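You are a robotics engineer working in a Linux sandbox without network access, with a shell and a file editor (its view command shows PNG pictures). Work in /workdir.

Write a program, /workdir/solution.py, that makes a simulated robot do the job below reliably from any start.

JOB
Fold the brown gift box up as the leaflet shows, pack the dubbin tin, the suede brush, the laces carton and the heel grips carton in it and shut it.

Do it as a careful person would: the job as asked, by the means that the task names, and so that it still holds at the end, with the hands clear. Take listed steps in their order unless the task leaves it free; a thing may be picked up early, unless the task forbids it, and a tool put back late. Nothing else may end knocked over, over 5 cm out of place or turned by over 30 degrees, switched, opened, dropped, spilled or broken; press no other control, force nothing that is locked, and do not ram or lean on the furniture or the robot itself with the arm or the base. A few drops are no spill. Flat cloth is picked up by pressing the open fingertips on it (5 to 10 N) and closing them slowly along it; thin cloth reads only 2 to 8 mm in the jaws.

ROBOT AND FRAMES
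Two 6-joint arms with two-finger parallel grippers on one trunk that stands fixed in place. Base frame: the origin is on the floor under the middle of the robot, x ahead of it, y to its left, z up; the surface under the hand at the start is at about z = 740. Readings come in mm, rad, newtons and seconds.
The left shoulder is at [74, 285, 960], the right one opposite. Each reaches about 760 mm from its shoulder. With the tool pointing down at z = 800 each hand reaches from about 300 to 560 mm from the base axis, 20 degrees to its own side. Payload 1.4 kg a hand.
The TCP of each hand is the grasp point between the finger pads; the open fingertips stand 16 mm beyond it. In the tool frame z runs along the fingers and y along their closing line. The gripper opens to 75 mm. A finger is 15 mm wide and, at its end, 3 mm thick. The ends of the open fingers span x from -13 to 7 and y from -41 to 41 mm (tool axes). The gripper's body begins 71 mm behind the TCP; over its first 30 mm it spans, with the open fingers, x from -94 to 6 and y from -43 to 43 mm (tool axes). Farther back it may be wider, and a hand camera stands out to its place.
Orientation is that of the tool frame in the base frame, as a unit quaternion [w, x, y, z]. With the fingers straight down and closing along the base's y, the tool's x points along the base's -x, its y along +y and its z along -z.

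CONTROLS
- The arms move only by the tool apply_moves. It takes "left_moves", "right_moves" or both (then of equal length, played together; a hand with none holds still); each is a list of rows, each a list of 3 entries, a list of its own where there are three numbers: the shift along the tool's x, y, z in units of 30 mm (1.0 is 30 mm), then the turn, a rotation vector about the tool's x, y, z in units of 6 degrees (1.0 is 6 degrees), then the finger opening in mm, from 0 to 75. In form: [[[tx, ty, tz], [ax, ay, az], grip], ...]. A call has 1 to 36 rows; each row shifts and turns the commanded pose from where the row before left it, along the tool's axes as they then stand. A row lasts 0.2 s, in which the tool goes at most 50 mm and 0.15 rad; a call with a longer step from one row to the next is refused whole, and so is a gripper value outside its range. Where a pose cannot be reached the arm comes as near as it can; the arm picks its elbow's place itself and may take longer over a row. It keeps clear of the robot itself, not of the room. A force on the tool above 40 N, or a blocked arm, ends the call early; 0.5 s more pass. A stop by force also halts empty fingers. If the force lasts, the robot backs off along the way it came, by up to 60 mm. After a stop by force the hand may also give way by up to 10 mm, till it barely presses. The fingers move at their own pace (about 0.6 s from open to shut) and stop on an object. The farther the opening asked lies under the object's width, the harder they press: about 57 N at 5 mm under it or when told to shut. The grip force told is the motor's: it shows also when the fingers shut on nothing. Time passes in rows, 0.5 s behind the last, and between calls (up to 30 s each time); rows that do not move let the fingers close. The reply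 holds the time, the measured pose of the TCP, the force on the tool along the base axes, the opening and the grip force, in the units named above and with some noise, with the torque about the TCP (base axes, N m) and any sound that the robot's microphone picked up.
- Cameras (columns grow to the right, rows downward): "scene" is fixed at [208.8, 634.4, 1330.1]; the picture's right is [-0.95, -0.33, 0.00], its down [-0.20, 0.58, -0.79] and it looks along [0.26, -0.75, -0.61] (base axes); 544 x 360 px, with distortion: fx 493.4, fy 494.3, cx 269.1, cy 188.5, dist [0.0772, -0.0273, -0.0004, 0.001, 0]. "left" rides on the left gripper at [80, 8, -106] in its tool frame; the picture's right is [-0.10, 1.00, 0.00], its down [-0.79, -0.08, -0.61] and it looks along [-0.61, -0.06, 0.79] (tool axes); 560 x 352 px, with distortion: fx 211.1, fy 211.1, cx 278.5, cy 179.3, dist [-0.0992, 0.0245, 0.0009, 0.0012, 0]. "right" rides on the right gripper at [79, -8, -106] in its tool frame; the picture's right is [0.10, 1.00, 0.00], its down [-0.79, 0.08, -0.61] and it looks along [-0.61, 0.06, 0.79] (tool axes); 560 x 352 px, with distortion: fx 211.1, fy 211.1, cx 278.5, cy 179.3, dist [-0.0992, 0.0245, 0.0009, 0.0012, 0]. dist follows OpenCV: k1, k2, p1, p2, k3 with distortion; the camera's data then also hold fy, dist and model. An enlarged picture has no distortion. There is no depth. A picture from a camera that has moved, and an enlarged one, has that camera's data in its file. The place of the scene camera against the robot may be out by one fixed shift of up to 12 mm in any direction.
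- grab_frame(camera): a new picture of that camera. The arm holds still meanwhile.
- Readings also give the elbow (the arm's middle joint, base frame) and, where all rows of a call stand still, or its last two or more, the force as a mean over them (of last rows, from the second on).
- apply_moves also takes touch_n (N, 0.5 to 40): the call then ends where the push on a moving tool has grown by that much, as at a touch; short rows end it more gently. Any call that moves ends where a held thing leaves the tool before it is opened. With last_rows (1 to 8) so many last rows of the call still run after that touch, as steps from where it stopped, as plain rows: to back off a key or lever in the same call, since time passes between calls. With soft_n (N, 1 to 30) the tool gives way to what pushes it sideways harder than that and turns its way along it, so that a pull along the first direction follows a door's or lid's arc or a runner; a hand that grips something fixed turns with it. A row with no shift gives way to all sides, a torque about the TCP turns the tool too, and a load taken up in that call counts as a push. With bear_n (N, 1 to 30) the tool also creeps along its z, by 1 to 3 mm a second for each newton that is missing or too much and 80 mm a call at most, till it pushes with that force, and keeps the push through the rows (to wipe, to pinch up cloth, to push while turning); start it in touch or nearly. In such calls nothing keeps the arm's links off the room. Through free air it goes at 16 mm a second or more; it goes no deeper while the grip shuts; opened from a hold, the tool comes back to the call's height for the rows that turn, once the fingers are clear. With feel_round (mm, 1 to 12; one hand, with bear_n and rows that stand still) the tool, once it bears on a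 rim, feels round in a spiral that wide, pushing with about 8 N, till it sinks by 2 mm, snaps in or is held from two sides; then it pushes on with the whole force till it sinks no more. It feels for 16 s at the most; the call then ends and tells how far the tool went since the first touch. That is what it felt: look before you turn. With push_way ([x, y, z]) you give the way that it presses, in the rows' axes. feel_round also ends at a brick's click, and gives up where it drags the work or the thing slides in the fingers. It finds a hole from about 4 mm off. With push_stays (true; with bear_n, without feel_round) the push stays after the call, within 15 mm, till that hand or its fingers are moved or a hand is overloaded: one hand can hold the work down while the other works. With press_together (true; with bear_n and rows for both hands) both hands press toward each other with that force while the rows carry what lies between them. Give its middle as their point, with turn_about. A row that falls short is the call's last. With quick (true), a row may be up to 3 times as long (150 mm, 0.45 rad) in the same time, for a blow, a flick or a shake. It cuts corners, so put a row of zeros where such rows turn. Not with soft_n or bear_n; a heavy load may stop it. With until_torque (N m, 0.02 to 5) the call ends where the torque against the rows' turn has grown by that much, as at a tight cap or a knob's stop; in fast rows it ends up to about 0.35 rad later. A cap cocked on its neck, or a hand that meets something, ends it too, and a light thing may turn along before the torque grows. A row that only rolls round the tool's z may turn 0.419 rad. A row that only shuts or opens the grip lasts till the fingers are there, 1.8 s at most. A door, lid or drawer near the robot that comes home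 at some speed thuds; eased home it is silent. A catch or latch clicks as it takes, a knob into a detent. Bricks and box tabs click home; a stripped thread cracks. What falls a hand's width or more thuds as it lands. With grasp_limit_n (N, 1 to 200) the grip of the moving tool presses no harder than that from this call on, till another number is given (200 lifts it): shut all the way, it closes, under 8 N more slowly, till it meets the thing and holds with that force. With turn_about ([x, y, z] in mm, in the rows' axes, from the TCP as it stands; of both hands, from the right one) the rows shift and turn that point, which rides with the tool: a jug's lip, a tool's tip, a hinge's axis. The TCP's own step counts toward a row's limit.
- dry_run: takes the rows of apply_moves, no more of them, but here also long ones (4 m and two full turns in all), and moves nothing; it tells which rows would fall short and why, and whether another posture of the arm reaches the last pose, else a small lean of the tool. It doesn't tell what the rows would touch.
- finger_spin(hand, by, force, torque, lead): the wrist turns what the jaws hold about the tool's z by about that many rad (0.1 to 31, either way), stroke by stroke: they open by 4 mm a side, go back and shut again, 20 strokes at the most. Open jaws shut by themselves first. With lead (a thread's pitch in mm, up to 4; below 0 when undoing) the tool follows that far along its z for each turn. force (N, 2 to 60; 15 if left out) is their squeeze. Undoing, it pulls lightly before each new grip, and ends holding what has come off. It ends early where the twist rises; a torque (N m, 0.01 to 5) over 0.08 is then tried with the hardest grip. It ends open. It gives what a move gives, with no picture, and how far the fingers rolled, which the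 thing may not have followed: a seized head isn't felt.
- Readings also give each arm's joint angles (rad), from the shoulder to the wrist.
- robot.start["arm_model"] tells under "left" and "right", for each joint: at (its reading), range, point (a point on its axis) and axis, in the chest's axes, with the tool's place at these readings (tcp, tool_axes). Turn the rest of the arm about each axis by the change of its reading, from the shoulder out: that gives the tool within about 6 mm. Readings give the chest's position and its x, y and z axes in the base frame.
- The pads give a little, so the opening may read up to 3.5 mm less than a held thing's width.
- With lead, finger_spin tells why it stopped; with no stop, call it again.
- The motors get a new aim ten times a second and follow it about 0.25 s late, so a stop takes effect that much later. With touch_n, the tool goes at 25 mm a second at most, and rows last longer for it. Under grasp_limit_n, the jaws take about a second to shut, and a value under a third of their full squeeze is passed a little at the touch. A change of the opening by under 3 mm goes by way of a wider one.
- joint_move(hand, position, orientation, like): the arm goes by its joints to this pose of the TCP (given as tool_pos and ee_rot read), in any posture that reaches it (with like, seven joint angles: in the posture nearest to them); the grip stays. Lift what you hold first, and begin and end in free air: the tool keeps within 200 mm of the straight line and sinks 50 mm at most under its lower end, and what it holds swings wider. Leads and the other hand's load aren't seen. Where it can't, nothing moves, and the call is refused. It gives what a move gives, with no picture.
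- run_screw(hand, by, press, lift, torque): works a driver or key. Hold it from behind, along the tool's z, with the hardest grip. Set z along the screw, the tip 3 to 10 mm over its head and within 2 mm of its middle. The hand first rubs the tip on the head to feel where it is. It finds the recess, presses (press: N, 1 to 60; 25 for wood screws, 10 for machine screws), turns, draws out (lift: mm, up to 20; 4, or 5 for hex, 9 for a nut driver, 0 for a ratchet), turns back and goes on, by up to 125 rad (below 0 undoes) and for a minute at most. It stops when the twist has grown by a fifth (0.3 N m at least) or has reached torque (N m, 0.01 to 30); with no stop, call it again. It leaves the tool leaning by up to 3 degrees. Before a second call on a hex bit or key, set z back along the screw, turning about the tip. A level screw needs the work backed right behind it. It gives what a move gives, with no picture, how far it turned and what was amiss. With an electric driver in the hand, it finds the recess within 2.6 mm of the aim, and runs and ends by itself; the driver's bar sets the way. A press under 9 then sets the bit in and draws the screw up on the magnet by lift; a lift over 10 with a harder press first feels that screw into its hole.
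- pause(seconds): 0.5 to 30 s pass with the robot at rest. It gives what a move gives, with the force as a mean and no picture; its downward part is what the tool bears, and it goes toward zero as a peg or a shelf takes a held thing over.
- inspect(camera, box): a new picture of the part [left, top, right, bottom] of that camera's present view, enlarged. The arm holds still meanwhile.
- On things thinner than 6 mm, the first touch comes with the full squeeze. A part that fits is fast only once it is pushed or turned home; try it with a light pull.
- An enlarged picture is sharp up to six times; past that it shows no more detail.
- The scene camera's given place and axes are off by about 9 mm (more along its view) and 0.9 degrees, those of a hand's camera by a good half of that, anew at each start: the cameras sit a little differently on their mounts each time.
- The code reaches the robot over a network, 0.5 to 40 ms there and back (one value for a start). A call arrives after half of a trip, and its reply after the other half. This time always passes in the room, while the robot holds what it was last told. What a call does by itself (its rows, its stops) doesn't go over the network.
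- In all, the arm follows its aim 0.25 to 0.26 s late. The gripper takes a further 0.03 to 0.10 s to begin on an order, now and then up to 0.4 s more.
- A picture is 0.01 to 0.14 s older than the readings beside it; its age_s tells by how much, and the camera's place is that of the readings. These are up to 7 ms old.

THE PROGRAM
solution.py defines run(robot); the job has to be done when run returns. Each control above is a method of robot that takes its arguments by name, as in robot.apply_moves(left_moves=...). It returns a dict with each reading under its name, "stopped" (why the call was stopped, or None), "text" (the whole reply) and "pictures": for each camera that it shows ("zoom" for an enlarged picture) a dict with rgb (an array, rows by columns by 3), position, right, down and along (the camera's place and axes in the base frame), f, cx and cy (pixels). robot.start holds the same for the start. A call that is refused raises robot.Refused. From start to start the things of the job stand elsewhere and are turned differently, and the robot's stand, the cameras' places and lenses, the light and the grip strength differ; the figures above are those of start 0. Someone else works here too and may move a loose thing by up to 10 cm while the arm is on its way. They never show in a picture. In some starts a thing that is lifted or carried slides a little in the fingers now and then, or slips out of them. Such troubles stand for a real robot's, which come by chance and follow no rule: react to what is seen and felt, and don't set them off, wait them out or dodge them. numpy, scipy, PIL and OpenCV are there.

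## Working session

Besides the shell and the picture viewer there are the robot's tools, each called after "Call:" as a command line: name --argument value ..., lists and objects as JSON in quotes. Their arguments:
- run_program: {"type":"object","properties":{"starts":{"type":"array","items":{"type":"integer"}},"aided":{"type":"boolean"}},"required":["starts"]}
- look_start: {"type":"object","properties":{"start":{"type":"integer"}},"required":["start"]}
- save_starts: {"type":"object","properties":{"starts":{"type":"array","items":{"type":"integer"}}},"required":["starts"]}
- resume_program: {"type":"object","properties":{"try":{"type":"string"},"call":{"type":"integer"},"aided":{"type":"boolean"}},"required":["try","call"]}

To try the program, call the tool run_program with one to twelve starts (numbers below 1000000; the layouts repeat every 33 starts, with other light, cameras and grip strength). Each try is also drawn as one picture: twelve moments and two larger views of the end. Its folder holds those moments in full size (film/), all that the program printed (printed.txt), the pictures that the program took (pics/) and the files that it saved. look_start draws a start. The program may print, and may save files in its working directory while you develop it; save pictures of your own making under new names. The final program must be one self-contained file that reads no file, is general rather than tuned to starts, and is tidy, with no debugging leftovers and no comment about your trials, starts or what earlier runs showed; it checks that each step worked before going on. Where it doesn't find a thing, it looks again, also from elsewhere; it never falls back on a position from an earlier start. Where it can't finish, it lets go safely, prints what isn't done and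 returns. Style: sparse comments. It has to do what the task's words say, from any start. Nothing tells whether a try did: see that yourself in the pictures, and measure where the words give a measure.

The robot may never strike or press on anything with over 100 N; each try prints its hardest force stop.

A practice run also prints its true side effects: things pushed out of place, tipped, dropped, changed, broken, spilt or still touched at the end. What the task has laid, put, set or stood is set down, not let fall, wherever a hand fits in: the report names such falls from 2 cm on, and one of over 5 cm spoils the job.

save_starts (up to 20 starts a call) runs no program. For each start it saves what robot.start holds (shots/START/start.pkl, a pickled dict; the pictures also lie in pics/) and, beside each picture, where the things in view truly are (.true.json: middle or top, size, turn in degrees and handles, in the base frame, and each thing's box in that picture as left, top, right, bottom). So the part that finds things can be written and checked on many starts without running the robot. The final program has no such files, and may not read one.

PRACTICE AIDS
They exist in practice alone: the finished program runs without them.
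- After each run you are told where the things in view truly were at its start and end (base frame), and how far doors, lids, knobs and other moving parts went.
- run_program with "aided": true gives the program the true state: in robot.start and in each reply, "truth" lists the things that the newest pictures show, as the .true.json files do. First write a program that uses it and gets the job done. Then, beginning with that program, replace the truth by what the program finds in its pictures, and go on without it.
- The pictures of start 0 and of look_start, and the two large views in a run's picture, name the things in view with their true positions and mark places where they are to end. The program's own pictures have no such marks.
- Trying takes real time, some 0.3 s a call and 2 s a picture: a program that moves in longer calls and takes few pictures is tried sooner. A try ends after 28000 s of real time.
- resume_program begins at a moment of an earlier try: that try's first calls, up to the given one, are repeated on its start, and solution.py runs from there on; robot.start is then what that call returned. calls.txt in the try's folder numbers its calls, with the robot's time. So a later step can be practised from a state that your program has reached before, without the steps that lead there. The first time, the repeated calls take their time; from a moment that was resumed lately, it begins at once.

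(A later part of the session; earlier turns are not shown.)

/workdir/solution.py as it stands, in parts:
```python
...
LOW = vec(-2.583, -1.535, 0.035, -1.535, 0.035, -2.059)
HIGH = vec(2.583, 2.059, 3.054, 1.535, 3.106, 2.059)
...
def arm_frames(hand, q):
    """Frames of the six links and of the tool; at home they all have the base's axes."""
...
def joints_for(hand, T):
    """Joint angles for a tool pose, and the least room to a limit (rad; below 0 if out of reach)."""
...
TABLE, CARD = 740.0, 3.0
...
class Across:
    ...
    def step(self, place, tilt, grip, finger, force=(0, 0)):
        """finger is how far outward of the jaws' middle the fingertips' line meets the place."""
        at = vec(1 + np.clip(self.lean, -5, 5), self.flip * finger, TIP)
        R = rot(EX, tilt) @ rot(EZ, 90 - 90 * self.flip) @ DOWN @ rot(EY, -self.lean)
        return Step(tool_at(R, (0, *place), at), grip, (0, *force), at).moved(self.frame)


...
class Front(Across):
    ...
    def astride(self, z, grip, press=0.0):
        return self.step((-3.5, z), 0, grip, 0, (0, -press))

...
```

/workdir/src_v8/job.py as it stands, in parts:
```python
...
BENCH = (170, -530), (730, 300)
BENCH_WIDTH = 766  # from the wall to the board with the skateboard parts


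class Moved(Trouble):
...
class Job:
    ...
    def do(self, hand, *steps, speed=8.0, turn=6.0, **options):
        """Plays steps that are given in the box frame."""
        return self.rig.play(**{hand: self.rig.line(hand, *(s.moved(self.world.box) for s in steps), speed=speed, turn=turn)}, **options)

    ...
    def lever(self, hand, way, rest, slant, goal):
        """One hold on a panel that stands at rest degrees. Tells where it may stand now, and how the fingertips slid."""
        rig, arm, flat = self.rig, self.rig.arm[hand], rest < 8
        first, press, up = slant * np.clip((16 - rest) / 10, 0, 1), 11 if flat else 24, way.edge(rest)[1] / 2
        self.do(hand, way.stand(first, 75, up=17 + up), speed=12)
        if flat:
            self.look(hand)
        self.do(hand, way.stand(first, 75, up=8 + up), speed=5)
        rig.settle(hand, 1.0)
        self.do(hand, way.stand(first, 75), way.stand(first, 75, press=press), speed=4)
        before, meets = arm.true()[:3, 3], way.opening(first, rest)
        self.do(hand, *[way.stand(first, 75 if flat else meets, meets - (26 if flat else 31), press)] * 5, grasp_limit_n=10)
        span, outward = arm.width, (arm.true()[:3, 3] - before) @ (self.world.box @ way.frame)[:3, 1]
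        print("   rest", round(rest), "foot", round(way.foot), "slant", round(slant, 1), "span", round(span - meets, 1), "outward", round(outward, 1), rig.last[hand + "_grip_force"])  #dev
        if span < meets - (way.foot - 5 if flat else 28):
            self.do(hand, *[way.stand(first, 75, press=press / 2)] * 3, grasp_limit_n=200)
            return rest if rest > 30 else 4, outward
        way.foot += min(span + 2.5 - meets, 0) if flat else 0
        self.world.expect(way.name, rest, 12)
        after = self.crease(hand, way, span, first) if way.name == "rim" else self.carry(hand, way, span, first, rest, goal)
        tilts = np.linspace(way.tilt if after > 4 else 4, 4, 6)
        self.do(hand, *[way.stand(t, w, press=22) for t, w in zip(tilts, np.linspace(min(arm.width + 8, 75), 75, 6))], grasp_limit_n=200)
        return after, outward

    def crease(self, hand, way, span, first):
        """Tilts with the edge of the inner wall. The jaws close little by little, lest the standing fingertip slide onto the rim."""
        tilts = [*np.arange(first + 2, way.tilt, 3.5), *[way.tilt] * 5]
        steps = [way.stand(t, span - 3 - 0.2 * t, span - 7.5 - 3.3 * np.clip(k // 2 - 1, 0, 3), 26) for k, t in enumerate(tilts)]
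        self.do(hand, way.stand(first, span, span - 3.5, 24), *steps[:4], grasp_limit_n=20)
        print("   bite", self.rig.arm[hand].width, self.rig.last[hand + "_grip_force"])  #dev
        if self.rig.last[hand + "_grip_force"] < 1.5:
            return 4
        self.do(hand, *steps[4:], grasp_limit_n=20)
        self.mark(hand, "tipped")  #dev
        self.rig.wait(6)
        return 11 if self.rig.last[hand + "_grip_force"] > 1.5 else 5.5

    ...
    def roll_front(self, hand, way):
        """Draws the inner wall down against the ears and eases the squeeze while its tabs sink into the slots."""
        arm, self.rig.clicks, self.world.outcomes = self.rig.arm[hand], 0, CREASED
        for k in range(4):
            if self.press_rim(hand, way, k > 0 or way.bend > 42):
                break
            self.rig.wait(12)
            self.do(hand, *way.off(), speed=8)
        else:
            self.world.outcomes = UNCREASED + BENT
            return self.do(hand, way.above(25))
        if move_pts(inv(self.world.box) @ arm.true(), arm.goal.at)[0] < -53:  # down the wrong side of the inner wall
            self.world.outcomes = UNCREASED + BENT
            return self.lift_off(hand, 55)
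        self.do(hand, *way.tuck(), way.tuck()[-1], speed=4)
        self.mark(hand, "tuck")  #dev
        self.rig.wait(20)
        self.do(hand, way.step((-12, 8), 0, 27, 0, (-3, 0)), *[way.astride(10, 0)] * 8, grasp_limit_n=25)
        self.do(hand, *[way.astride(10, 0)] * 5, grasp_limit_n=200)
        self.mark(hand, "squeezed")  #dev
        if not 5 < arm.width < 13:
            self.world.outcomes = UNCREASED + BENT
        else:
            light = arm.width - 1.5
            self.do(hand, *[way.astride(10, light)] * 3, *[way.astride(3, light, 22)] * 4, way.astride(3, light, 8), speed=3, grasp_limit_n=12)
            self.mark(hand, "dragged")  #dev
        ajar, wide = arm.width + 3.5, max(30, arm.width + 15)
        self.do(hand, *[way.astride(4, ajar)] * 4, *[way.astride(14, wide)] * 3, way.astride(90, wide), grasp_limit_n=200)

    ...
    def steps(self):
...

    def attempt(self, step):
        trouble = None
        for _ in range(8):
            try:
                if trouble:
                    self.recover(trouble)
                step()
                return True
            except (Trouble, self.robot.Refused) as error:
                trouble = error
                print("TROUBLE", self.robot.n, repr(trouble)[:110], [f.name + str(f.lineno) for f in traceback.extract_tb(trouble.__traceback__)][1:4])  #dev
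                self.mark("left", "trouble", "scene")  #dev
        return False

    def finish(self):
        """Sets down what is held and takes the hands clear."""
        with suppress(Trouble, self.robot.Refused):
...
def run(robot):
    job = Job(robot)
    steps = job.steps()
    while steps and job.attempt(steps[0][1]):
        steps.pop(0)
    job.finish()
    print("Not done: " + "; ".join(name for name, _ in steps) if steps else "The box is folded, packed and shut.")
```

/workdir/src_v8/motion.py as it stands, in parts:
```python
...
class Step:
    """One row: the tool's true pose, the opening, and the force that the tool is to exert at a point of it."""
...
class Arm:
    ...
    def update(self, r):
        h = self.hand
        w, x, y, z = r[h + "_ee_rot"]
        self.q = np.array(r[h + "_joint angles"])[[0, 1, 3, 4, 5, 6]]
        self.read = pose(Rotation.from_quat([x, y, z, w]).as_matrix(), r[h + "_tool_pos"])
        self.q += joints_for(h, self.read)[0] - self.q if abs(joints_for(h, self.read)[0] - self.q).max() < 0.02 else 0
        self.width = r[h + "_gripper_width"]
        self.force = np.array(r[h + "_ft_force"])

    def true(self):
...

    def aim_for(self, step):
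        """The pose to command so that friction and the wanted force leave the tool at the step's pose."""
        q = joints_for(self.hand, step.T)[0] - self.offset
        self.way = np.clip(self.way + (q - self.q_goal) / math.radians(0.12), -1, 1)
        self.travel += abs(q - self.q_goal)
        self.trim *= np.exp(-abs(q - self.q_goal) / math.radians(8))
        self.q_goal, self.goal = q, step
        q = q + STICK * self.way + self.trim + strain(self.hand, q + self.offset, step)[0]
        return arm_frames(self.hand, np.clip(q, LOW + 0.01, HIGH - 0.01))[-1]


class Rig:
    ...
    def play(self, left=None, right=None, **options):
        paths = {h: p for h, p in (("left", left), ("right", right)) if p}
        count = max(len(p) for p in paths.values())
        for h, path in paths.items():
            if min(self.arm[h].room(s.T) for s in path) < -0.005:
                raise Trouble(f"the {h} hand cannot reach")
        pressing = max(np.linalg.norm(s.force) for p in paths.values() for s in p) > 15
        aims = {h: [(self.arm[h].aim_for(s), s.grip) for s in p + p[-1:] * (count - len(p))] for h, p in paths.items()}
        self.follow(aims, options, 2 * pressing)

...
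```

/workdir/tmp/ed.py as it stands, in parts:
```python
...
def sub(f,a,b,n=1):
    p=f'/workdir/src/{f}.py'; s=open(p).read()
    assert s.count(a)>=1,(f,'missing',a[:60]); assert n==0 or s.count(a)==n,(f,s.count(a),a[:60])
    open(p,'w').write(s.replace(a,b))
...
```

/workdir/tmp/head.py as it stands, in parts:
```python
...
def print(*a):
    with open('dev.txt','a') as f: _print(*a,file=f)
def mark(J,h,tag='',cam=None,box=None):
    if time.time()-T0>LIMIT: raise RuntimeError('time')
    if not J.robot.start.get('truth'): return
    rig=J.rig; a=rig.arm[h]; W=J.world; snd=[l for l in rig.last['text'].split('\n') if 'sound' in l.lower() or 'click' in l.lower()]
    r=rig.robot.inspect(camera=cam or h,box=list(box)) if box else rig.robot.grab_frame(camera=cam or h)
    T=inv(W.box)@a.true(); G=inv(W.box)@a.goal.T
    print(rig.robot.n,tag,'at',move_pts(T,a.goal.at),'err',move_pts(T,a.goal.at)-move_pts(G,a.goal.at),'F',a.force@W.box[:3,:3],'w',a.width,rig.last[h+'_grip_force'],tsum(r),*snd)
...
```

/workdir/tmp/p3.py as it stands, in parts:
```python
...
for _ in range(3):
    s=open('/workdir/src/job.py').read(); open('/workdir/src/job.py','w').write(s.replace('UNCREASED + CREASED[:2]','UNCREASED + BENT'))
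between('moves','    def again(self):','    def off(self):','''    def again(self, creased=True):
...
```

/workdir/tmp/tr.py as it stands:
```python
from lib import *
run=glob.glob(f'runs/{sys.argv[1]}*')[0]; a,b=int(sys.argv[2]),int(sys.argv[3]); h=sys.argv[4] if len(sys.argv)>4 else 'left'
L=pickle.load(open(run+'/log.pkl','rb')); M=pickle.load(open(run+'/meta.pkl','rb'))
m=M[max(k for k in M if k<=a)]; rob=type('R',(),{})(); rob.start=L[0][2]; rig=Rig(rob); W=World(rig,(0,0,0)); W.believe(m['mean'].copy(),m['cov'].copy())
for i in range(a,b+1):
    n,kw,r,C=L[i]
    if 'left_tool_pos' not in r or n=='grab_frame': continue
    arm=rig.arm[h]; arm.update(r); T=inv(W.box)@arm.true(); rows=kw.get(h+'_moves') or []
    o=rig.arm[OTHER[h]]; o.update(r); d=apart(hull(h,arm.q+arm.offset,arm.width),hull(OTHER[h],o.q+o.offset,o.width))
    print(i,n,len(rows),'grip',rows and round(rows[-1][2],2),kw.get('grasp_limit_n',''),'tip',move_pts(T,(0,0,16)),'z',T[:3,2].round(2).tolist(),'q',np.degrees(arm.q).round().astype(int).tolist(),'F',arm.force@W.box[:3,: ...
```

```bash
cd /workdir; ./py tmp/tr.py 084_start173 402 409 left | cut -c1-230; ./py tmp/tr.py 084_start171 415 422 left | cut -c1-230;  ./py tmp/tr.py 084_start173 432 440 left | cut -c1-230
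```

```text
402 pause 0 grip []  tip [-57.5  -4.9   1.4] z [-0.02, -0.02, -1.0] q [29, 62, 63, 62, 94, 24] F [-2.4  0.4 23.2] w 27.4 0.2 apart 61 
403 apply_moves 15 grip 0.0 25 tip [-64.7  -2.4   3.8] z [0.0, -0.02, -1.0] q [28, 60, 65, 61, 93, 22] F [3.8 6.7 1.4] w 13.0 18.6 apart 70 
404 apply_moves 5 grip 0.0 200 tip [-66.9  -2.2   3.8] z [-0.0, -0.01, -1.0] q [28, 60, 65, 61, 94, 21] F [ 5.8 11.6  0. ] w 8.6 42.2 apart 71 
406 apply_moves 16 grip 7.1 12 tip [-67.6  -2.7   3.3] z [-0.01, -0.02, -1.0] q [28, 60, 65, 61, 94, 21] F [ 1.4  0.8 11.7] w 8.6 42.0 apart 71 
408 apply_moves 19 grip 30.0 200 tip [-73.1  -1.2  89.4] z [-0.03, -0.02, -1.0] q [28, 55, 56, 76, 95, 21] F [-0.3 -0.  -4.2] w 29.5 0.1 apart 100 
409 apply_moves 0 grip []  tip [-73.3  -1.1  90.5] z [-0.03, -0.02, -1.0] q [28, 55, 56, 76, 95, 21] F [-0.9 -2.  -5.3] w 29.5 0.1 apart 76 
415 pause 0 grip []  tip [-57.6  -6.6   0.8] z [-0.02, -0.04, -1.0] q [30, 59, 69, 56, 91, 24] F [-4.4 -4.7 22.7] w 27.8 0.1 apart 59 
416 apply_moves 15 grip 0.0 25 tip [-64.8  -3.    5.6] z [0.01, -0.03, -1.0] q [29, 57, 71, 54, 90, 22] F [ 4.6  8.8 -0.4] w 14.6 18.7 apart 69 
417 apply_moves 5 grip 0.0 200 tip [-67.2  -3.    5.6] z [-0.0, -0.03, -1.0] q [29, 57, 71, 54, 90, 22] F [ 4.8  8.8 -0.2] w 8.3 49.7 apart 70 
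419 apply_moves 16 grip 6.8 12 tip [-66.9  -3.9   2.1] z [-0.0, -0.02, -1.0] q [29, 57, 71, 53, 90, 22] F [ 0.5 -0.4 10.9] w 9.1 13.4 apart 69 
421 apply_moves 19 grip 30.0 200 tip [-70.9   0.1  90.8] z [-0.02, -0.01, -1.0] q [29, 50, 63, 68, 91, 21] F [-1.4 -1.6 -2.9] w 30.1 0.0 apart 98 
422 apply_moves 0 grip []  tip [-71.9  -1.7  91.7] z [-0.02, -0.02, -1.0] q [29, 51, 63, 69, 91, 21] F [-1.2 -0.1 -2.7] w 30.1 0.0 apart 72 
434 apply_moves 3 grip 22.6 200 tip [-71.6 -21.7   4.4] z [-0.02, -0.18, -0.98] q [27, 67, 55, 74, 91, 20] F [1.8 7.7 1. ] w 22.3 0.0 apart 42 
435 apply_moves 0 grip [] 200 tip [-71.6 -21.9   4.6] z [-0.02, -0.18, -0.98] q [27, 67, 55, 74, 91, 20] F [1.5 7.3 0.5] w 22.7 0.2 apart 45 
436 apply_moves 0 grip [] 200 tip [-71.  -22.2   4.6] z [-0.02, -0.18, -0.98] q [27, 67, 55, 74, 91, 20] F [2.7 7.8 0.3] w 22.7 0.3 apart 46 
438 apply_moves 0 grip []  tip [-70.8 -22.1   4.4] z [-0.02, -0.18, -0.98] q [27, 67, 55, 74, 91, 20] F [1.4 5.7 0.5] w 22.3 0.0 apart 355 
439 apply_moves 12 grip 0.0  tip [-62.6  12.7  88. ] z [-0.01, 0.06, -1.0] q [35, 48, 69, 67, 95, -59] F [ 5.1 10.2 -1.4] w 8.3 59.1 apart 286 
```

```bash
cd /workdir; for d in runs/084_*; do echo "${d##*t} $(tail -1 $d/calls.txt | cut -c1-60) | $(grep -c TROUBLE $d/dev.txt) | $(grep -E 'TROUBLE' $d/dev.txt | sed -E "s/TROUBLE [0-9]+ //; s/\[.*//" | cut -c1-60 | sort | uniq -c | tr '\n' ';' | cut -c1-300)"; done; grep -n "def joints_for" -A32 src/kin.py; grep -n "LOW\b.*=\|HIGH.*=" src/kin.py; cat src/top.txt; ls -la --time-style=full-iso runs/084_start19[014]/dev.txt | cut -c30-
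```

```text
164 750 1449.3 s grab_frame | 1 |       1 Trouble('stopped in row 12 (right hand): the arm was blocked;
165 1058 2328.1 s grab_frame | 5 |       1 Trouble('stopped (right hand): the force on the tool passed ;      4 Trouble('the tabs of the inner wall have not clicked') ;
167 813 1555.9 s grab_frame | 2 |       1 Lost('the box does not look as it should') ;      1 Trouble('stopped (left hand): the force on the tool passed i;
170 1051 1911.3 s grab_frame | 1 |       1 Trouble('the rim does not come up') ;
171 754 1482.6 s grab_frame | 1 |       1 Trouble("the ('back ear', 1) has sprung back") ;
173 537 1050.0 s grab_frame | 8 |       4 Lost('the box does not look as it should') ;      3 Trouble('the box is not to be seen') ;      1 Trouble('the left hand cannot reach') ;
178 737 1389.4 s grab_frame | 2 |       1 Lost('the box does not look as it should') ;      1 Trouble('the right hand falls short') ;
179 779 1469.9 s grab_frame | 1 |       1 Trouble('the left hand falls short') ;
184 826 1616.3 s grab_frame | 0 | 
190 771 1451.3 s grab_frame | 0 | 
191 998 1880.9 s grab_frame | 3 |       3 Trouble('the right hand falls short') ;
194 777 1473.3 s grab_frame | 0 | 
100:def joints_for(hand, T):
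101-    """Joint angles for a tool pose, and the least room to a limit (rad; below 0 if out of reach)."""
102-    s = SIDE[hand]
103-    x, z = T[:3, 0], T[:3, 2]
104-    w = T[:3, 3] - 44 * x - 166.3 * z - vec(60, 300 * s, 960)
105-    yaw = math.atan2(w[1], w[0])
106-    out, n = vec(math.cos(yaw), math.sin(yaw), 0), vec(-math.sin(yaw), math.cos(yaw), 0)
107-    pitch = math.atan2(-z @ out, -z[2])
108-    r, h = w @ out - 20 + 74 * math.sin(pitch), w[2] + 74 * math.cos(pitch)
109-    c = (r * r + h * h - UPPER ** 2 - FORE ** 2) / (2 * UPPER * FORE)
110-    bend = math.acos(min(max(c, -1), 1))
111-    q2 = math.pi / 2 - math.atan2(h, r) - math.atan2(FORE * math.sin(bend), UPPER + FORE * math.cos(bend))
112-    q3 = bend + FORE_BEND
113-    lean = math.asin(min(max(z @ n, -1), 1))
114-    local = (rotv(EZ * yaw) @ rotv(EY * pitch) @ rotv(EX * lean)).T @ -x
115-    q = vec(-s * yaw, q2, q3, pitch - q2 - q3 + math.pi, math.pi / 2 + s * lean, s * math.atan2(local[1], local[0]))
116-    return q, min((q - LOW).min(), (HIGH - q).min(), (0.97 - c) * 3)
82:LOW = vec(-2.583, -1.535, 0.035, -1.535, 0.035, -2.059)
83:HIGH = vec(2.583, 2.059, 3.054, 1.535, 3.106, 2.059)
"""Folds the gift box up as its leaflet shows, packs the four things in it and shuts the lid."""
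6 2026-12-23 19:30:42.857696984 +0000 runs/084_start190/dev.txt
8 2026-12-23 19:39:01.289718007 +0000 runs/084_start191/dev.txt
3 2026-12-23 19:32:07.877700570 +0000 runs/084_start194/dev.txt
```

```bash
cd /workdir; for s in 164 167 178 179 191 165; do echo "== $s"; grep -B3 -E "TROUBLE" runs/084_start$s/dev.txt | grep -E "TROUBLE|SHORT|STOP|^way|^pick|^shift|^shut|^drag" | grep -v "have not clicked" | cut -c1-230 | head -8; grep -E "^[0-9]+ trouble" runs/084_start$s/dev.txt | head -2 | cut -c1-200; done
```

```text
== 164
   STOP 431 stopped in row 12 (right hand): the arm was blocked (hand on something outs
TROUBLE 431 Trouble('stopped in row 12 (right hand): the arm was blocked (hand on something outside); the commanded pose i ['<lambda>2456', 'fold_up2084', '<genexpr>2084']
432 trouble at [-358.9 -230.9  140.6] err [ 1.1  1.6 -3.6] F [-0.6 -0.1  0. ] w 74.9 0.0 box[399, -43, 742]y258t0 Lw=40 Lbe=82 Ls=89 Rbe=85 Rw=1
== 167
TROUBLE 337 Lost('the box does not look as it should') ['fold_front_wall2198', 'fold_front2159', 'look1767']
TROUBLE 395 Trouble('stopped (left hand): the force on the tool passed its limit at 40 N (the readings are from after the  ['fold_front_wall2198', 'fold_front2170', 'roll_front2132']
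338 trouble at [-130.3   -1.8   76. ] err [ 1.2 -1.8 -0.5] F [0.6 0.4 3.6] w 28.9 0.1 box[434, -30, 741]y263t0 wt=80 iw=1 Rbe=85 Lbe=83 fw=50 Rs=66 Ls=67 Lfe=95
396 trouble at [-31.7  -0.2  15.5] err [  2.1  -0.2 -26. ] F [ 1.2  3.  -4. ] w 39.6 4.1 box[435, -28, 741]y263t0 iw=37 fw=91 wt=99 Rfe=93 Lfe=93 Rbe=85 Lbe=83 Rs=92 Ls=92
== 178
way ('front ear', -1) left 9.0 {'flip': -1, 'lean': 0, 'first': 25, 'last': 140} [110. -60.   3.] [-0.4  0.4 -0.8]
   SHORT 212 right 7 7 row 7: the arm would meet the robot's body; short by 4.0 mm and 0.017 
TROUBLE 212 Trouble('the right hand falls short') ['<lambda>2453', 'fold_ear2093', 'take_places1997']
TROUBLE 241 Lost('the box does not look as it should') ['<lambda>2453', 'fold_ear2095', 'look1767']
213 trouble at [-95.6 -97.7  65.7] err [ 3.3  0.7 -1.8] F [ 1.7  4.1 -1.5] w 51.3 0.1 box[405, 16, 742]y264t0 Rbe=1 Rfe=1 Rs=83
242 trouble at [-130.1  -63.5   -0.4] err [-0.1 -3.5 -3.4] F [-0.5 -0.4 16.5] w 0.0 0.0 box[404, 18, 742]y265t0 Rbe=1 Rfe=84 Rs=84 Lfe=82
== 179
way ('front ear', 1) left 9.6 {'flip': 1, 'lean': 15, 'first': 0, 'last': 140} [110. -60.   3.] [-0.2  0.2 -1. ]
   SHORT 259 left 19 19 row 19: the arm would meet the other arm; short by 6.0 mm and 0.017 ra
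TROUBLE 259 Trouble('the left hand falls short') ['<lambda>2453', 'fold_ear2093', 'take_places1994']
260 trouble at [-115.5  103.9   78.1] err [-13.3  -1.5  10.1] F [ -6.  -12.6   0.3] w 36.0 0.0 box[396, -40, 742]y264t0 Ls=84 Lfe=1 Lbe=1 fw=1 Rs=82
== 191
   SHORT 532 right 9 9 row 9: the arm would meet the robot's body; short by 4.0 mm and 0.017 
TROUBLE 532 Trouble('the right hand falls short') ['<lambda>2456', 'fold_up2084', '<genexpr>2084']
   SHORT 558 right 9 9 row 9: the arm would meet the robot's body; short by 5.0 mm and 0.017 
TROUBLE 558 Trouble('the right hand falls short') ['<lambda>2456', 'fold_up2084', '<genexpr>2084']
   SHORT 573 right 9 9 row 9: the arm would meet the robot's body; short by 4.0 mm and 0.017 
TROUBLE 573 Trouble('the right hand falls short') ['<lambda>2456', 'fold_up2084', '<genexpr>2084']
533 trouble at [-347.4 -206.2  142.7] err [-1.8  0.3 -1.3] F [ 0.4  0.2 -0.9] w 74.9 0.0 box[389, -19, 742]y262t0 Rw=18 Rbe=84 Rs=89 Lw=90
559 trouble at [-386.7 -207.4  142.3] err [-0.7  0.  -0.4] F [-0.5  0.  -0.7] w 74.9 0.1 box[408, -49, 742]y265t0 Rw=18 Rbe=84 Rs=89 Lw=90
== 165
TROUBLE 107 Trouble('stopped (right hand): the force on the tool passed its limit at 40 N (the readings are from after the ['fold_sides2442', 'fold_side2436', 'fold_up2084']
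108 trouble at [ 76.  465.3 141.1] err [-0.4 -2.  -2.8] F [ 0.5  0.3 -0.2] w 75.0 0.1 box[368, -114, 741]y22t0 Rs=45
481 trouble at [-68.7 -21.6  87.8] err [-7.1 -2.9 -2. ] F [ 0.9  2.3 -2.9] w 30.1 0.1 box[417, 19, 741]y257t0 iw=68 wt=46 Rbe=84 fw=57 Rfe=84 Lbe=82 Rs=84 Lfe=84
```

```bash
cd /workdir; ./py tmp/tr.py 084_start164 424 432 right | cut -c1-200; grep -B8 "STOP 431" runs/084_start164/dev.txt | cut -c1-200; grep -n "class Trial" -A34 src/plan.py; cat b.sh; grep -n "^import\|^from" src/*.py
```

```text
424 apply_moves 4 grip 75.0  tip [163.9  84.5  23.1] z [-0.01, -0.01, -1.0] q [14, 49, 81, 51, 88, -67] F [ 1.3 -0.   3. ] w 74.9 0.0 apart 446 
425 apply_moves 2 grip 75.0  tip [163.1  84.7  14.7] z [-0.02, -0.01, -1.0] q [14, 50, 81, 50, 88, -67] F [-0.6  0.3  1.8] w 74.9 0.0 apart 448 
426 apply_moves 1 grip 75.0  tip [167.1  81.5  11.3] z [0.0, -0.03, -1.0] q [14, 51, 81, 51, 89, -68] F [ 3.4 -7.5  2.2] w 74.9 0.1 apart 449 
427 apply_moves 1 grip 75.0  tip [168.2  83.5  13.8] z [0.01, -0.02, -1.0] q [14, 51, 80, 51, 89, -69] F [-0.6  0.1 -3.7] w 74.9 0.0 apart 450 
428 apply_moves 1 grip 75.0  tip [165.7  87.5  16.9] z [0.0, -0.01, -1.0] q [14, 51, 80, 51, 89, -69] F [ 0.7 -0.7 -2.6] w 74.9 0.1 apart 449 
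429 apply_moves 10 grip 75.0  tip [165.7  83.3  -2. ] z [-0.0, -0.02, -1.0] q [14, 52, 81, 48, 89, -68] F [-0.2  4.5 26.3] w 74.9 0.1 apart 452 
430 apply_moves 5 grip 36.0 10 tip [164.6  80.1  -0.2] z [-0.02, -0.01, -1.0] q [14, 51, 84, 47, 88, -68] F [-0.7  4.4 21. ] w 64.5 9.9 apart 450 
431 apply_moves 12 grip 16.82 10 tip [163.4  79.9  10.7] z [-0.02, 0.47, -0.88] q [20, 35, 120, 1, 101, -64] F [ 0.1  2.  -0.1] w 31.2 0.5 apart 429 stopped in row 12 (right hand): the arm was blocked
   measure ('wing', 1) 4 -> 3 4.6 1.1
410 look right ok q=0.40 n=120 d[1, 4]+1 box[419, -54, 742]y261t0 Lw=3 Lbe=82 Ls=89 Rbe=85 Rw=1
   rest 4 foot 33 slant -2.0 span -2.5 outward -3.5 8.6
   most 60 w 31.5 shut 28.8
419 tipped at [163.6  69.5  -6.3] err [-4.4  5.6 -9.3] F [ 0.6  8.6 12.2] w 31.5 14.9 box[409, -52, 742]y261t0 Lw=35 Lbe=82 Ls=89 Rbe=85 Rw=1
423 look right ok q=0.38 n=149 d[9, 3]+1 !Lw~22 box[407, -50, 742]y260t0 Lw=15 Lbe=82 Ls=89 Rbe=85
   measure ('wing', 1) 22 -> 21 5.6 4.1
   rest 22 foot 35 slant -3.2 span -2.5 outward -3.4 9.9
   STOP 431 stopped in row 12 (right hand): the arm was blocked (hand on something outs
63:class Trial:
64-    """Steps tried out on the model: merit is above 0 if the arm can do them, and grows with the room to spare."""
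65-
66-    def __init__(self, arm, steps, room, touching, least=3):
67-        hand, joints = arm.hand, []
68-        self.merit = 10.0
69-        for step in steps:
70-            self.merit = min(self.merit, math.degrees(arm.room(step.T)) - 2)
71-            if self.merit <= 0:
72-                return
73-        for step in steps:
74-            q = joints_for(hand, step.T)[0]
75-            turns, lead = strain(hand, q, step)
76-            aim = q + turns
77-            joints.append((q, aim, step.grip))
78-            self.merit = min(self.merit, math.degrees(np.minimum(aim - arm.offset - LOW, HIGH - aim + arm.offset).min()) - 1,
79-                             2 * (23 - math.degrees(abs(turns).max())), (150 - lead) / 4)
80-            if self.merit <= 0:
81-                return
82-        self.true = np.array([hull(hand, q, grip) for q, _, grip in joints])
83-        self.aimed = np.array([hull(hand, aim - arm.offset, grip) for _, aim, grip in joints])
84-        self.merit = min(self.merit, *(room.clearance(P, touching) - least for P in self.true), *map(from_trunk, self.aimed),
85-                         apart(self.true, RESTING[OTHER[hand]]) - 20)
86-
87-    def beside(self, other):
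88-        """The same for these steps while the other arm stands at its first."""
89-        return min(apart(self.true, other.true[0]) - 12, apart(self.aimed, other.aimed[0]) - 24,
90-                   apart(self.aimed, other.true[0]) - 4)
91-
92-
93-def raised(hand, T, lift):
94-    """That much higher, and drawn in toward the shoulder if it has to be."""
95-    inward = unit((vec(60, 300 * SIDE[hand], 0) - T[:3, 3]) * (1, 1, 0))
96-    for back in range(0, 80, 10):
97-        out = pose(p=lift * EZ + back * inward) @ T
cd /workdir; (for f in $(cat order.txt); do cat src/$f.py; done; cat tmp/head.py ${1:-tmp/e.py}) > solution.py; python3 -m py_compile solution.py
src/kin.py:1:import math
src/kin.py:2:import re
src/kin.py:3:from contextlib import suppress
src/kin.py:4:from itertools import islice, product
src/kin.py:6:import cv2
src/kin.py:7:import numpy as np
src/kin.py:8:from scipy import fft, ndimage
src/kin.py:9:from scipy.optimize import least_squares
src/kin.py:10:from scipy.spatial.distance import cdist
src/kin.py:11:from scipy.spatial.transform import Rotation
```

```bash
cd /workdir; sed -n '404,408p' runs/084_start173/calls.txt | cut -c1-200; ls runs/084_start173 | head; ls runs/084_start173/pics | wc -l
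cat > tmp/p5.py <<'EOF'
from ed import *
sub("src/motion.py", '''    def aim_for(self, step):''', '''    def within_limits(self, step):
        """An unloaded step well above the card gives way by some degrees where a joint would meet its limit."""
        q = joints_for(self.hand, step.T)[0] - self.offset
        over = q - np.clip(q, LOW, HIGH)
        if not 0 < abs(over).max() < 0.2 or step.force.any() or step.T[2, 3] < TABLE + 62:
            return step
        return Step(arm_frames(self.hand, np.clip(q, LOW + 0.01, HIGH - 0.01) + self.offset)[-1], step.grip, at=step.at)

    def aim_for(self, step):''')
sub("src/motion.py", '''        paths = {h: p for h, p in (("left", left), ("right", right)) if p}
''', '''        paths = {h: [self.arm[h].within_limits(s) for s in p] for h, p in (("left", left), ("right", right)) if p}
''')
sub("src/job.py", '''            light = arm.width - 1.5
            self.do(hand, *[way.astride(10, light)] * 3, *[way.astride(3, light, 22)] * 4, way.astride(3, light, 8), speed=3, grasp_limit_n=12)
''', '''            light = arm.width - (1.5 if arm.squeeze > 44 else 0.3)  # the jaws ignore too small a change
            self.do(hand, *[way.astride(10, light)] * 4, grasp_limit_n=12)
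            if way.raised and arm.squeeze > 28:
                self.do(hand, *[way.astride(10, light + 3.2)] * 3, *[way.astride(10, light - 1)] * 7)
            light = arm.goal.grip
            self.do(hand, *[way.astride(3, light, 22)] * 4, way.astride(3, light, 8), speed=3)
''')
sub("src/motion.py", '''        self.width = r[h + "_gripper_width"]
        self.force = np.array(r[h + "_ft_force"])
''', '''        self.width, self.squeeze = r[h + "_gripper_width"], r[h + "_grip_force"]
        self.force = np.array(r[h + "_ft_force"])
''')
s = open("src/job.py").read()
s = s.replace('self.rig.last[hand + "_grip_force"]', 'self.rig.arm[hand].squeeze').replace('rig.last[hand + "_grip_force"]', 'arm.squeeze')
open("src/job.py", "w").write(s)
sub("src/job.py", '''    def attempt(self, step):
        trouble = None
        for _ in range(8):
''', '''    def attempt(self, name, step):
        trouble, began = None, self.rig.last["clock"]
        for _ in range(8):
''')
sub("src/job.py", '''                self.mark("left", "trouble", "scene")  #dev
        return False''', '''                self.mark("left", "trouble", "scene")  #dev
            print(f"Could not {name}: {str(trouble)[:90]}.")
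            if self.rig.last["clock"] > began + PATIENCE:
                break
        return False''')
sub("src/job.py", "job.attempt(steps[0][1])", "job.attempt(*steps[0])")
sub("src/job.py", '''BENCH_WIDTH = 766  # from the wall to the board with the skateboard parts
''', '''BENCH_WIDTH = 766  # from the wall to the board with the skateboard parts
PATIENCE = 1000    # seconds for which a step is tried again
''')
EOF
./py tmp/p5.py; grep -n "attempt" tmp/e.py tmp/head.py; grep -n "\.force\b" src/*.py | grep -i "arm" ; sh final.sh; python3 -m pyflakes solution.py 2>&1 | head; grep -n "mark(\|inside(\|\.n\b\|tsum\|truth\|traceback\|print(" solution.py
```

```text
404 819.2 s apply_moves
405 819.2 s grab_frame
406 823.0 s apply_moves
407 823.0 s grab_frame
408 827.5 s apply_moves
calls.txt
ck_find-things_12_35.8.pkl
ck_fold-left-back-ear-in_332_659.4.pkl
ck_fold-left-front-ear-in_283_552.8.pkl
ck_fold-right-back-ear-in_316_623.2.pkl
ck_fold-right-front-ear-in_298_586.9.pkl
ck_fold-sides-up_200_417.8.pkl
ck_turn-box_265_514.2.pkl
dev.txt
film
304
tmp/head.py:68:            if not J.attempt(f): raise Trouble('gave up')
src/motion.py:76:        self.goal = Step(arm_frames(self.hand, self.q_goal + offset)[-1], self.goal.grip, self.goal.force, self.goal.at)
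src/motion.py:179:        arm.goal = Step(arm.goal.T, width, arm.goal.force, arm.goal.at)
2459 solution.py
python3.13: No module named pyflakes
239:    def inside(self, px, margin=0):
553:        keep &= view.inside(px, 4) & ((P - eye) @ camera[:3, 2] > 25) & (scale > 0.12)
745:        self.n = fft.next_fast_len(int(2 * half / cell))
746:        self.origin = np.asarray(centre[:2], float) - self.n * cell / 2
747:        fine = (np.indices((2 * self.n, 2 * self.n)).transpose(1, 2, 0) / 2 - 0.25) * cell + self.origin
756:        self.tones, field = (a.reshape(self.n, 2, self.n, 2, -1).mean((1, 3)) for a in (tones, field))
764:        cells = np.indices((self.n, self.n)).transpose(1, 2, 0) * self.cell + self.origin
768:        pattern = np.zeros((self.n, self.n), np.complex64)
769:        np.add.at(pattern, tuple(np.round(offsets[:, :2] / self.cell).astype(int).T % self.n), weights)
891:        if -d[2] < 0.5 * np.linalg.norm(d) or d @ camera[:3, 2] < 20 or not view.inside(view.pixels(d + camera[:3, 3], camera), -60):
2271:    def lies_inside(self, item):
2290:        if not self.lies_inside(self.items[name]):
2459:    print("Not done: " + "; ".join(name for name, _ in steps) if steps else "The box is folded, packed and shut.")Traceback (most recent call last):
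  File "/workdir/tmp/p5.py", line 2, in <module>
    sub("src/motion.py", '''    def aim_for(self, step):''', '''    def within_limits(self, step):
    ~~~^^^^^^^^^^^^^^^^^^^^^^^^^^^^^^^^^^^^^^^^^^^^^^^^^^^^^^^^^^^^^^^^^^^^^^^^^^^^^^^^^^^^^^^^^^^
            """An unloaded step well above the card gives way by some degrees where a joint would meet its limit."""
            ^^^^^^^^^^^^^^^^^^^^^^^^^^^^^^^^^^^^^^^^^^^^^^^^^^^^^^^^^^^^^^^^^^^^^^^^^^^^^^^^^^^^^^^^^^^^^^^^^^^^^^^^
    ...<5 lines>...
    
    
        def aim_for(self, step):''')
        ^^^^^^^^^^^^^^^^^^^^^^^^^^^^
  File "/workdir/tmp/ed.py", line 3, in sub
    p=f'/workdir/src/{f}.py'; s=open(p).read()
                                ~~~~^^^
FileNotFoundError: [Errno 2] No such file or directory: '/workdir/src/src/motion.py.py'
```

```bash
cd /workdir; cat tmp/e.py | head -60; cat src/world.py | grep -v '#dev$'
```

```text
def stages(J): return J.steps()


# ---------------------------------------------------------------- what is known of the arms and the box

FOLDS = NAMES[1:]
JOINT_DOUBT = vec(1.2, 1.5, 2.0, 3.0, 2.5, 2.5)  # degrees, fixed for a start
PLAY_DOUBT = vec(0.45, 0.5, 0.6, 0.9, 0.7, 0.9)  # degrees, changes as a joint moves


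class World:
    """A Kalman filter over the joints' errors, the box's place and its folds."""

    def __init__(self, rig, place):
        self.rig = rig
        self.mean = np.r_[np.zeros(24), place, np.zeros(len(FOLDS))]
        self.cov = np.diag(np.r_[JOINT_DOUBT, PLAY_DOUBT, JOINT_DOUBT, PLAY_DOUBT, np.zeros(3 + len(FOLDS))] ** 2)
        self.outcomes = []  # what may have become of the folds, {name: (angle, doubt)} each; the next picture decides

    @property
    def place(self):
        return self.mean[24:27].copy()

    @property
    def box(self):
        return lying(self.place)

    @property
    def angles(self):
        return dict(zip(FOLDS, self.mean[27:]))

    def loosen(self, shift, turn):
        self.cov[24:27, 24:27] += np.diag(vec(shift, shift, turn) ** 2)

    def moved_to(self, box_in_tool, tool):
        box = tool @ box_in_tool
        self.mean[24:27] = box[0, 3], box[1, 3], heading(box[:3, 0])
        self.loosen(9, 4)

    def supposing(self, folds):
        mean, cov = self.mean.copy(), self.cov.copy()
        for name, (angle, doubt) in folds.items():
            k = 27 + FOLDS.index(name)
            mean[k], cov[k], cov[:, k] = angle, 0, 0
            cov[k, k] = doubt ** 2
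        return mean, cov

    def expect(self, name, angle, doubt=0.0):
        self.mean, self.cov = self.supposing({name: (angle, doubt)})

    def age(self, hand):
        arm, k = self.rig.arm[hand], 6 + 12 * HANDS.index(hand)
        keep = np.ones(len(self.mean))
        keep[k:k + 6] = 0.97 * np.exp(-np.degrees(arm.travel) / 12)
        arm.travel = np.zeros(6)
        self.mean *= keep
        self.cov *= np.outer(keep, keep)
        self.cov[k:k + 6, k:k + 6] += np.diag(PLAY_DOUBT ** 2 * (1 - keep[k:k + 6] ** 2))

    def picture(self, hand, held=None):
        arm = self.rig.arm[hand]
        reply = self.rig.robot.grab_frame(camera=hand)
        view = View(reply["pictures"][hand])
        if arm.mount is None or arm.mount_quality < 0.4 and arm.width > 70:
            mount, quality = camera_mount(view, inv(arm.read) @ view.T, arm.width)
            if quality >= arm.mount_quality:
                arm.mount, arm.mount_quality = mount, quality
        view.mask = finger_mask(view, view.T @ inv(arm.mount), arm.width, held)
        other = self.rig.arm[OTHER[hand]]
        mask_balls(view, self.camera(hand), hull(other.hand, other.q + other.offset, other.width), RADII + 3)
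        self.age(hand)
        return view

    def camera(self, hand):
        return self.rig.arm[hand].true() @ self.rig.arm[hand].mount

    def fitted(self, hand, view, mean, cov):
        """The fit of a hand's picture to that belief, and the belief after it."""
        arm, k = self.rig.arm[hand], 12 * HANDS.index(hand)
        free = [j for j in range(27, len(mean)) if cov[j, j] > 0.01]
        pick = np.eye(len(mean))
        A = np.r_[pick[k:k + 6] + pick[k + 6:k + 12], pick[24:27], pick[free]]
        S = A @ cov @ A.T
        L, known = np.linalg.cholesky(S), dict(zip(FOLDS, mean[27:]))

        def scene(z):
            y = A @ mean + L @ z
            camera = arm_frames(hand, arm.q + np.radians(y[:6]))[-1] @ arm.mount
            return [inv(lying(y[6:9])) @ camera], {**known, **{FOLDS[j - 27]: a for j, a in zip(free, y[9:])}}

        fit = Fit([view], scene, np.full(len(S), 1.3))
        left = np.linalg.inv(np.eye(len(S)) + 0.5 * (fit.H - np.eye(len(S))) / 1.3 ** 2)
        gain = cov @ A.T @ np.linalg.inv(S)
        return fit, mean + gain @ L @ fit.x, cov - gain @ (S - L @ left @ L.T) @ gain.T

    def believe(self, mean, cov):
        self.mean, self.cov = mean, cov
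        for i, h in enumerate(HANDS):
            self.rig.arm[h].set_offset(np.radians(mean[12 * i:12 * i + 6] + mean[12 * i + 6:12 * i + 12]))

    def take(self, hand, view):
        """Takes the picture into account if it shows the box about as believed."""
        priors = [self.supposing(folds) for folds in self.outcomes or [{}]]
        tried = [(*self.fitted(hand, view, *prior), prior) for prior in priors]
        fit, mean, cov, prior = max(tried, key=lambda t: (t[0].quality - 0.27) * t[0].count)
        if fit.count < 25 or fit.quality < 0.32:
            self.mean, self.cov = prior
            return False
        self.believe(mean, cov)
        self.outcomes = []
        return True

    def measure(self, hand, view, name):
        """Reads a fold's angle off a picture that has been taken into account, however far it is from the belief."""
        tried, values = scan_fold(view, inv(self.box) @ self.camera(hand), self.angles, name, -6, 126)
        near = abs(tried - self.angles[name]) < 5
        best = np.argmax(values + 0.7 * near + 0.1 * values * near)
        if values[best] > 1.5 and not near[best]:
            self.expect(name, tried[best], 4)

    def try_place(self, views, place, doubt):
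        """The belief after the pictures, with the box near that place: (merit, quality, mean, cov)."""
        mean, cov, fits = self.mean.copy(), self.cov.copy(), []
        mean[24:27], cov[24:27], cov[:, 24:27] = place, 0, 0
        cov[24:27, 24:27] = np.diag(vec(doubt, doubt, 2.5) ** 2)
        for hand, view in views.items():
            fit, *after = self.fitted(hand, view, mean, cov)
            fits.append(fit)
            if fit.count >= 25 and fit.quality > 0.33:
                mean, cov = after
        quality = max((f.quality for f in fits if f.count >= 60), default=0)
        return sum((f.quality - 0.3) * f.count for f in fits), quality, mean, cov

    def search(self, views, places, doubt):
        """Looks for the box at these places, and at those that would look much like the best of them."""
        tried = [self.try_place(views, place, doubt) for place in places]
        x, y, turn = max(tried, key=lambda t: t[0])[2][24:27]
        twins = [(43, 0), (-43, 0)] + [(u, 180) for u in (-43, 0, 43, 110)] * bool(max(self.mean[27:]) < 20)
        tried += [self.try_place(views, (*move_pts(lying((x, y, turn)), u * EX)[:2], wrap(turn + more)), 10) for u, more in twins]
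        _, quality, mean, cov = max(tried, key=lambda t: t[0])
        if quality > 0.41:
            self.believe(mean, cov)
            self.loosen(8 * bool(self.outcomes), 0)
        return quality > 0.41
```

```bash
cd /workdir; sed -i 's#sub("src/motion.py"#sub("motion"#; s#sub("src/job.py"#sub("job"#' tmp/p5.py; ./py tmp/p5.py; sed -i 's/J.attempt(f)/J.attempt(str(name) if "name" in dir() else "step", f)/' tmp/head.py; sed -n 58,72p tmp/head.py; sed -i '/self.force = np.array(r\[h + "_ft_force"\])/d' src/motion.py; grep -n "arm\.force\|\]\.force\|self\.force" src/*.py tmp/head.py | cut -c1-140; sh final.sh
cat > tmp/lint.py <<'EOF'
import ast, builtins, sys
src=open('/workdir/solution.py').read(); t=ast.parse(src)
names=[n for n in ast.walk(t) if isinstance(n,ast.Name)]
loads={n.id for n in names if isinstance(n.ctx,ast.Load)}
attrs={n.attr for n in ast.walk(t) if isinstance(n,ast.Attribute) and isinstance(n.ctx,ast.Load)}
stores={n.id for n in names if isinstance(n.ctx,ast.Store)}|{a.arg for n in ast.walk(t) if isinstance(n,ast.arguments) for a in n.args+n.kwonlyargs+[x for x in (n.vararg,n.kwarg) if x]}
defs={n.name for n in ast.walk(t) if isinstance(n,(ast.FunctionDef,ast.ClassDef))}
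imps={(a.asname or a.name) for n in ast.walk(t) if isinstance(n,(ast.Import,ast.ImportFrom)) for a in n.names}
print('undefined',loads-stores-defs-imps-set(dir(builtins))-{'error'})
print('unused defs',[d for d in defs|imps if d not in loads and d not in attrs and not d.startswith('__')])
print('unused attrs',{n.attr for n in ast.walk(t) if isinstance(n,ast.Attribute) and isinstance(n.ctx,ast.Store)}-attrs)
top={x.id for n in t.body if isinstance(n,ast.Assign) for tt in n.targets for x in ast.walk(tt) if isinstance(x,ast.Name)}
print('unused consts',top-loads)
for f in ast.walk(t):
    if isinstance(f,ast.FunctionDef):
        ns=[n for n in ast.walk(f) if isinstance(n,ast.Name)]
        un={n.id for n in ns if isinstance(n.ctx,ast.Store)}|{a.arg for a in f.args.args}
        un-={n.id for n in ns if isinstance(n.ctx,ast.Load)}|{'_','self'}
        if un: print(f.name,f.lineno,un)
selfl={n.attr for n in ast.walk(t) if isinstance(n,ast.Attribute) and isinstance(n.ctx,ast.Load) and isinstance(n.value,ast.Name) and n.value.id=='self'}
st={n.attr for n in ast.walk(t) if isinstance(n,ast.Attribute) and isinstance(n.ctx,ast.Store)}
cl={x.id for c in ast.walk(t) if isinstance(c,ast.ClassDef) for n in c.body if isinstance(n,ast.Assign) for tt in n.targets for x in ast.walk(tt) if isinstance(x,ast.Name)}
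print('self attrs never set',selfl-st-defs-cl)
print('long lines',sum(len(l)>150 for l in src.splitlines()), max(map(len,src.splitlines())))
EOF
./py tmp/lint.py; grep -n "print(" solution.py
```

```text
            a=J.rig.arm[h]; a.aim,a.q_goal,a.way=aim,qg,way; a.goal=Step(T,a.goal.grip); a.update(J.robot.start)
    print('resumed',name,n); return name
def run(robot):
    global T0; T0=time.time(); robot=Logged(robot); J=Job(robot); rig=J.rig; n=None; t0=time.time()
    robot.extra=lambda:{h:(a.aim.copy(),a.goal.T.copy(),a.q_goal.copy(),a.way.copy()) for h,a in rig.arm.items()}
    try:
        done=restore(J) if robot.start['clock']>0.01 else None
        if done is None: J.scene0=robot.start['pictures']['scene']
        STAGES=[(n.replace('the ','').replace(' ','-'),f) for n,f in stages(J)]; names=[n for n,_ in STAGES]
        for n,f in STAGES[names.index(done)+1 if done in names else 0:]:
            if not J.attempt(str(name) if "name" in dir() else "step", f): raise Trouble('gave up')
            ckpt(J,n); print('   cpu',round(time.process_time()),'real',round(time.time()-t0))
            if n=='find-things': item_errs(J); print(J.low,J.high,J.work)
            if n.startswith('pack'): lies(J,'scene')
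        J.finish(); print('END',tsum(robot.grab_frame(camera='scene')))
src/job.py:783:                  right=[backing[-1], push.claw(11, 6, -backing[-1].force[0], 87), push.claw(11, 8, 1, 87), push.press(12), p
src/motion.py:34:        self.T, self.grip, self.force, self.at = T, float(grip), np.array(force, float), np.array(at, float)
src/motion.py:37:        return Step(T @ self.T, self.grip, T[:3, :3] @ self.force, self.at)
src/motion.py:44:                    self.force + t * (other.force - self.force), self.at + t * (other.at - self.at))
2474 solution.py
undefined set()
unused defs ['run', 'least_squares']
unused attrs {'sigma', 'corner', 'sights'}
unused consts set()
take_places 1978 {'merit'}
self attrs never set set()
long lines 1 151
2453:            print(f"Could not {name}: {str(trouble)[:90]}.")
2474:    print("Not done: " + "; ".join(name for name, _ in steps) if steps else "The box is folded, packed and shut.")
```

```bash
cd /workdir; sed -i 's/J.attempt(str(name) if "name" in dir() else "step", f)/J.attempt(n, f)/' tmp/head.py; grep -n "least_squares\|\.sigma\|\.corner\b\|\.sights" src/*.py tmp/head.py | cut -c1-200; sed -n 1,45p tmp/head.py | cut -c1-190
```

```text
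src/fit.py:124:        self.crease, self.face, self.corner = crease[keep], face[keep], corner[keep]
src/fit.py:217:                self.x, self.H, self.count, self.quality, self.sights = x * spread, np.eye(len(x)), 0, 0.0, []
src/fit.py:218:                self.sigma = spread
src/fit.py:227:        self.x, self.H, self.sights = x * spread, H, sights
src/fit.py:228:        self.sigma = np.sqrt(np.diag(np.linalg.inv(H))) * spread
src/kin.py:9:from scipy.optimize import least_squares
import sys,glob,os,pickle,copy,traceback; sys.path.insert(0,'/workdir')
from dev import *
TN={'front':'front wall','rim':'wall top','inner':'inner wall','back':'back wall','lid':'lid','flap':'lid flap'}
for _s,_n in((1,'left'),(-1,'right')):
    TN['side',_s]=_n+' side'; TN['front ear',_s]=_n+' front ear'; TN['back ear',_s]=_n+' back ear'; TN['wing',_s]=_n+' lid wing'
T0=time.time(); LIMIT=3500
_pic=World.picture
def _picture(W,hand,held=None):
    v=_pic(W,hand,held)
    W.rig.robot.meta[W.rig.robot.n]=dict(mean=W.mean.copy(),cov=W.cov.copy(),mount=W.rig.arm[hand].mount,mask=np.packbits(v.mask))
    return v
World.picture=_picture
def errs(W,r):
    T={t['name']:t for t in r.get('truth') or []}; B=true_box(T.values(),pose,rot,EZ); out=''
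    if B is not None: out=f"d{(W.place[:2]-B[:2,3]).round().astype(int).tolist()}{wrap(W.place[2]-heading(B[:3,0])):+.0f}"
    for k,n in TN.items():
        t=T.get('brown gift box '+n)
        if t and abs(t['now']-W.angles[k])>4: out+=f" !{SHORT[n]}~{W.angles[k]:.0f}"
    return out
_take=World.take
def _tk(W,hand,*a,**k):
    ok=_take(W,hand,*a,**k); print(W.rig.robot.n,'look',hand,'ok' if ok else 'BAD',f'q={W.fit.quality:.2f} n={W.fit.count}',errs(W,W.reply),tsum(W.reply)); return ok
World.take=_tk
_print=print
def print(*a):
    with open('dev.txt','a') as f: _print(*a,file=f)
def mark(J,h,tag='',cam=None,box=None):
    if time.time()-T0>LIMIT: raise RuntimeError('time')
    if not J.robot.start.get('truth'): return
    rig=J.rig; a=rig.arm[h]; W=J.world; snd=[l for l in rig.last['text'].split('\n') if 'sound' in l.lower() or 'click' in l.lower()]
    r=rig.robot.inspect(camera=cam or h,box=list(box)) if box else rig.robot.grab_frame(camera=cam or h)
    T=inv(W.box)@a.true(); G=inv(W.box)@a.goal.T
    print(rig.robot.n,tag,'at',move_pts(T,a.goal.at),'err',move_pts(T,a.goal.at)-move_pts(G,a.goal.at),'F',a.force@W.box[:3,:3],'w',a.width,rig.last[h+'_grip_force'],tsum(r),*snd)
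Job.mark=mark
def zoom(J,p=(0,0,20),half=90):
    v=View(J.scene0); c=v.pixels(move_pts(J.world.box,p)); c=np.clip(c,(half,half*.66),v.size-(half,half*.66))
    J.robot.inspect(camera='scene',box=[int(c[0]-half),int(c[1]-half*.66),int(c[0]+half),int(c[1]+half*.66)])
def ckpt(J,name):
    r=J.robot; r.pause(seconds=0.5); J.rig.note(r.log[-1][2])
    W={k:v for k,v in J.world.__dict__.items() if k not in('rig','fit','view','reply','seen')}
    arms={h:{**a.__dict__,'goal':a.goal.__dict__} for h,a in J.rig.arm.items()}
    j={k:v for k,v in J.__dict__.items() if k not in('robot','rig','world')}; j['clicks']=J.rig.clicks
    for k in('items','packed'): j[k]={n:(i.T,tuple(i.size)) for n,i in j[k].items()}
    os.makedirs('/workdir/ck',exist_ok=True)
    pickle.dump((name,r.n,W,arms,j),open(f"ck_{name}_{r.n}_{J.rig.last['clock']:.1f}.pkl",'wb')); print('CKPT',name,'call',r.n)
```

```bash
cd /workdir; sed -n '108,126p;205,232p' src/fit.py; grep -n "sigma\|sights\|\.corner" dev.py tmp/head.py tmp/f1.py pm.py | cut -c1-120
```

```text
        def shifted(d):
            return view.pixels(P + np.einsum("nij,nj->ni", frames[k][:, :3, :3], d), camera) - px

        px = view.pixels(P, camera)
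        along = shifted(np.c_[-m[:, 3], m[:, 2], 0 * k] * 0.1) * 10
        scale = np.linalg.norm(along, axis=1) + 1e-9
        normal = along[:, ::-1] * (1, -1) / scale[:, None]
        wide = abs((shifted(np.where(crease[:, None], out * 4.5, EZ * CARD)) * normal).sum(1))
        keep &= view.inside(px, 4) & ((P - eye) @ camera[:3, 2] > 25) & (scale > 0.12)
        keep &= (~crease | (wide > 1.0))
        if view.mask is not None:
            at = np.clip(px, 0, view.size - 1).astype(int)
            keep &= view.mask[at[:, 1], at[:, 0]] == 0
        self.view, self.reach = view, reach
        self.k, self.local, self.px, self.normal = k[keep], local[keep], px[keep], normal[keep]
        self.crease, self.face, self.corner = crease[keep], face[keep], corner[keep]
        self.score = self.scores(along[keep], wide[keep]) if keep.any() and reach else np.zeros((0, 2 * reach * self.SUB + 1))

        rng = np.random.default_rng(0)
        x = np.zeros(len(spread))
        for stage, reach in enumerate((None, 8, 5)):
            cameras, angles = scene(x * spread)
            if reach is None:
                probe = [Sight(v, c, angles, 1, panels) for v, c in zip(views, cameras)]
                swing = np.linalg.norm(self.slopes(probe, scene, x, spread), axis=1)
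                reach = int(np.clip(2.8 * np.percentile(swing, 80), 6, 45)) if len(swing) else 6
            sights = [Sight(v, c, angles, reach, panels) for v, c in zip(views, cameras)]
            score = np.concatenate([s.score for s in sights])
            J = self.slopes(sights, scene, x, spread)
            if len(score) < 4:
                self.x, self.H, self.count, self.quality, self.sights = x * spread, np.eye(len(x)), 0, 0.0, []
                self.sigma = spread
                return
            score -= 0.7 * score.mean(1, keepdims=True)
            peaks = np.maximum(score, 0)
            if stage == 0:
                step = self.search(score, peaks, J, rng, tries, reach)
            else:
                step, H = climb(peaks, J, -x, np.zeros(len(x)), (2.5, 1.5, 1) if stage == 1 else (1.2, 0.8))
            x = x + step
        self.x, self.H, self.sights = x * spread, H, sights
        self.sigma = np.sqrt(np.diag(np.linalg.inv(H))) * spread
        self.hits = score_at(ndimage.maximum_filter1d(peaks, 3, 1), J @ step)
        self.k = np.concatenate([s.k for s in sights])
        self.count, self.quality = len(self.hits), float(self.hits.mean())
```

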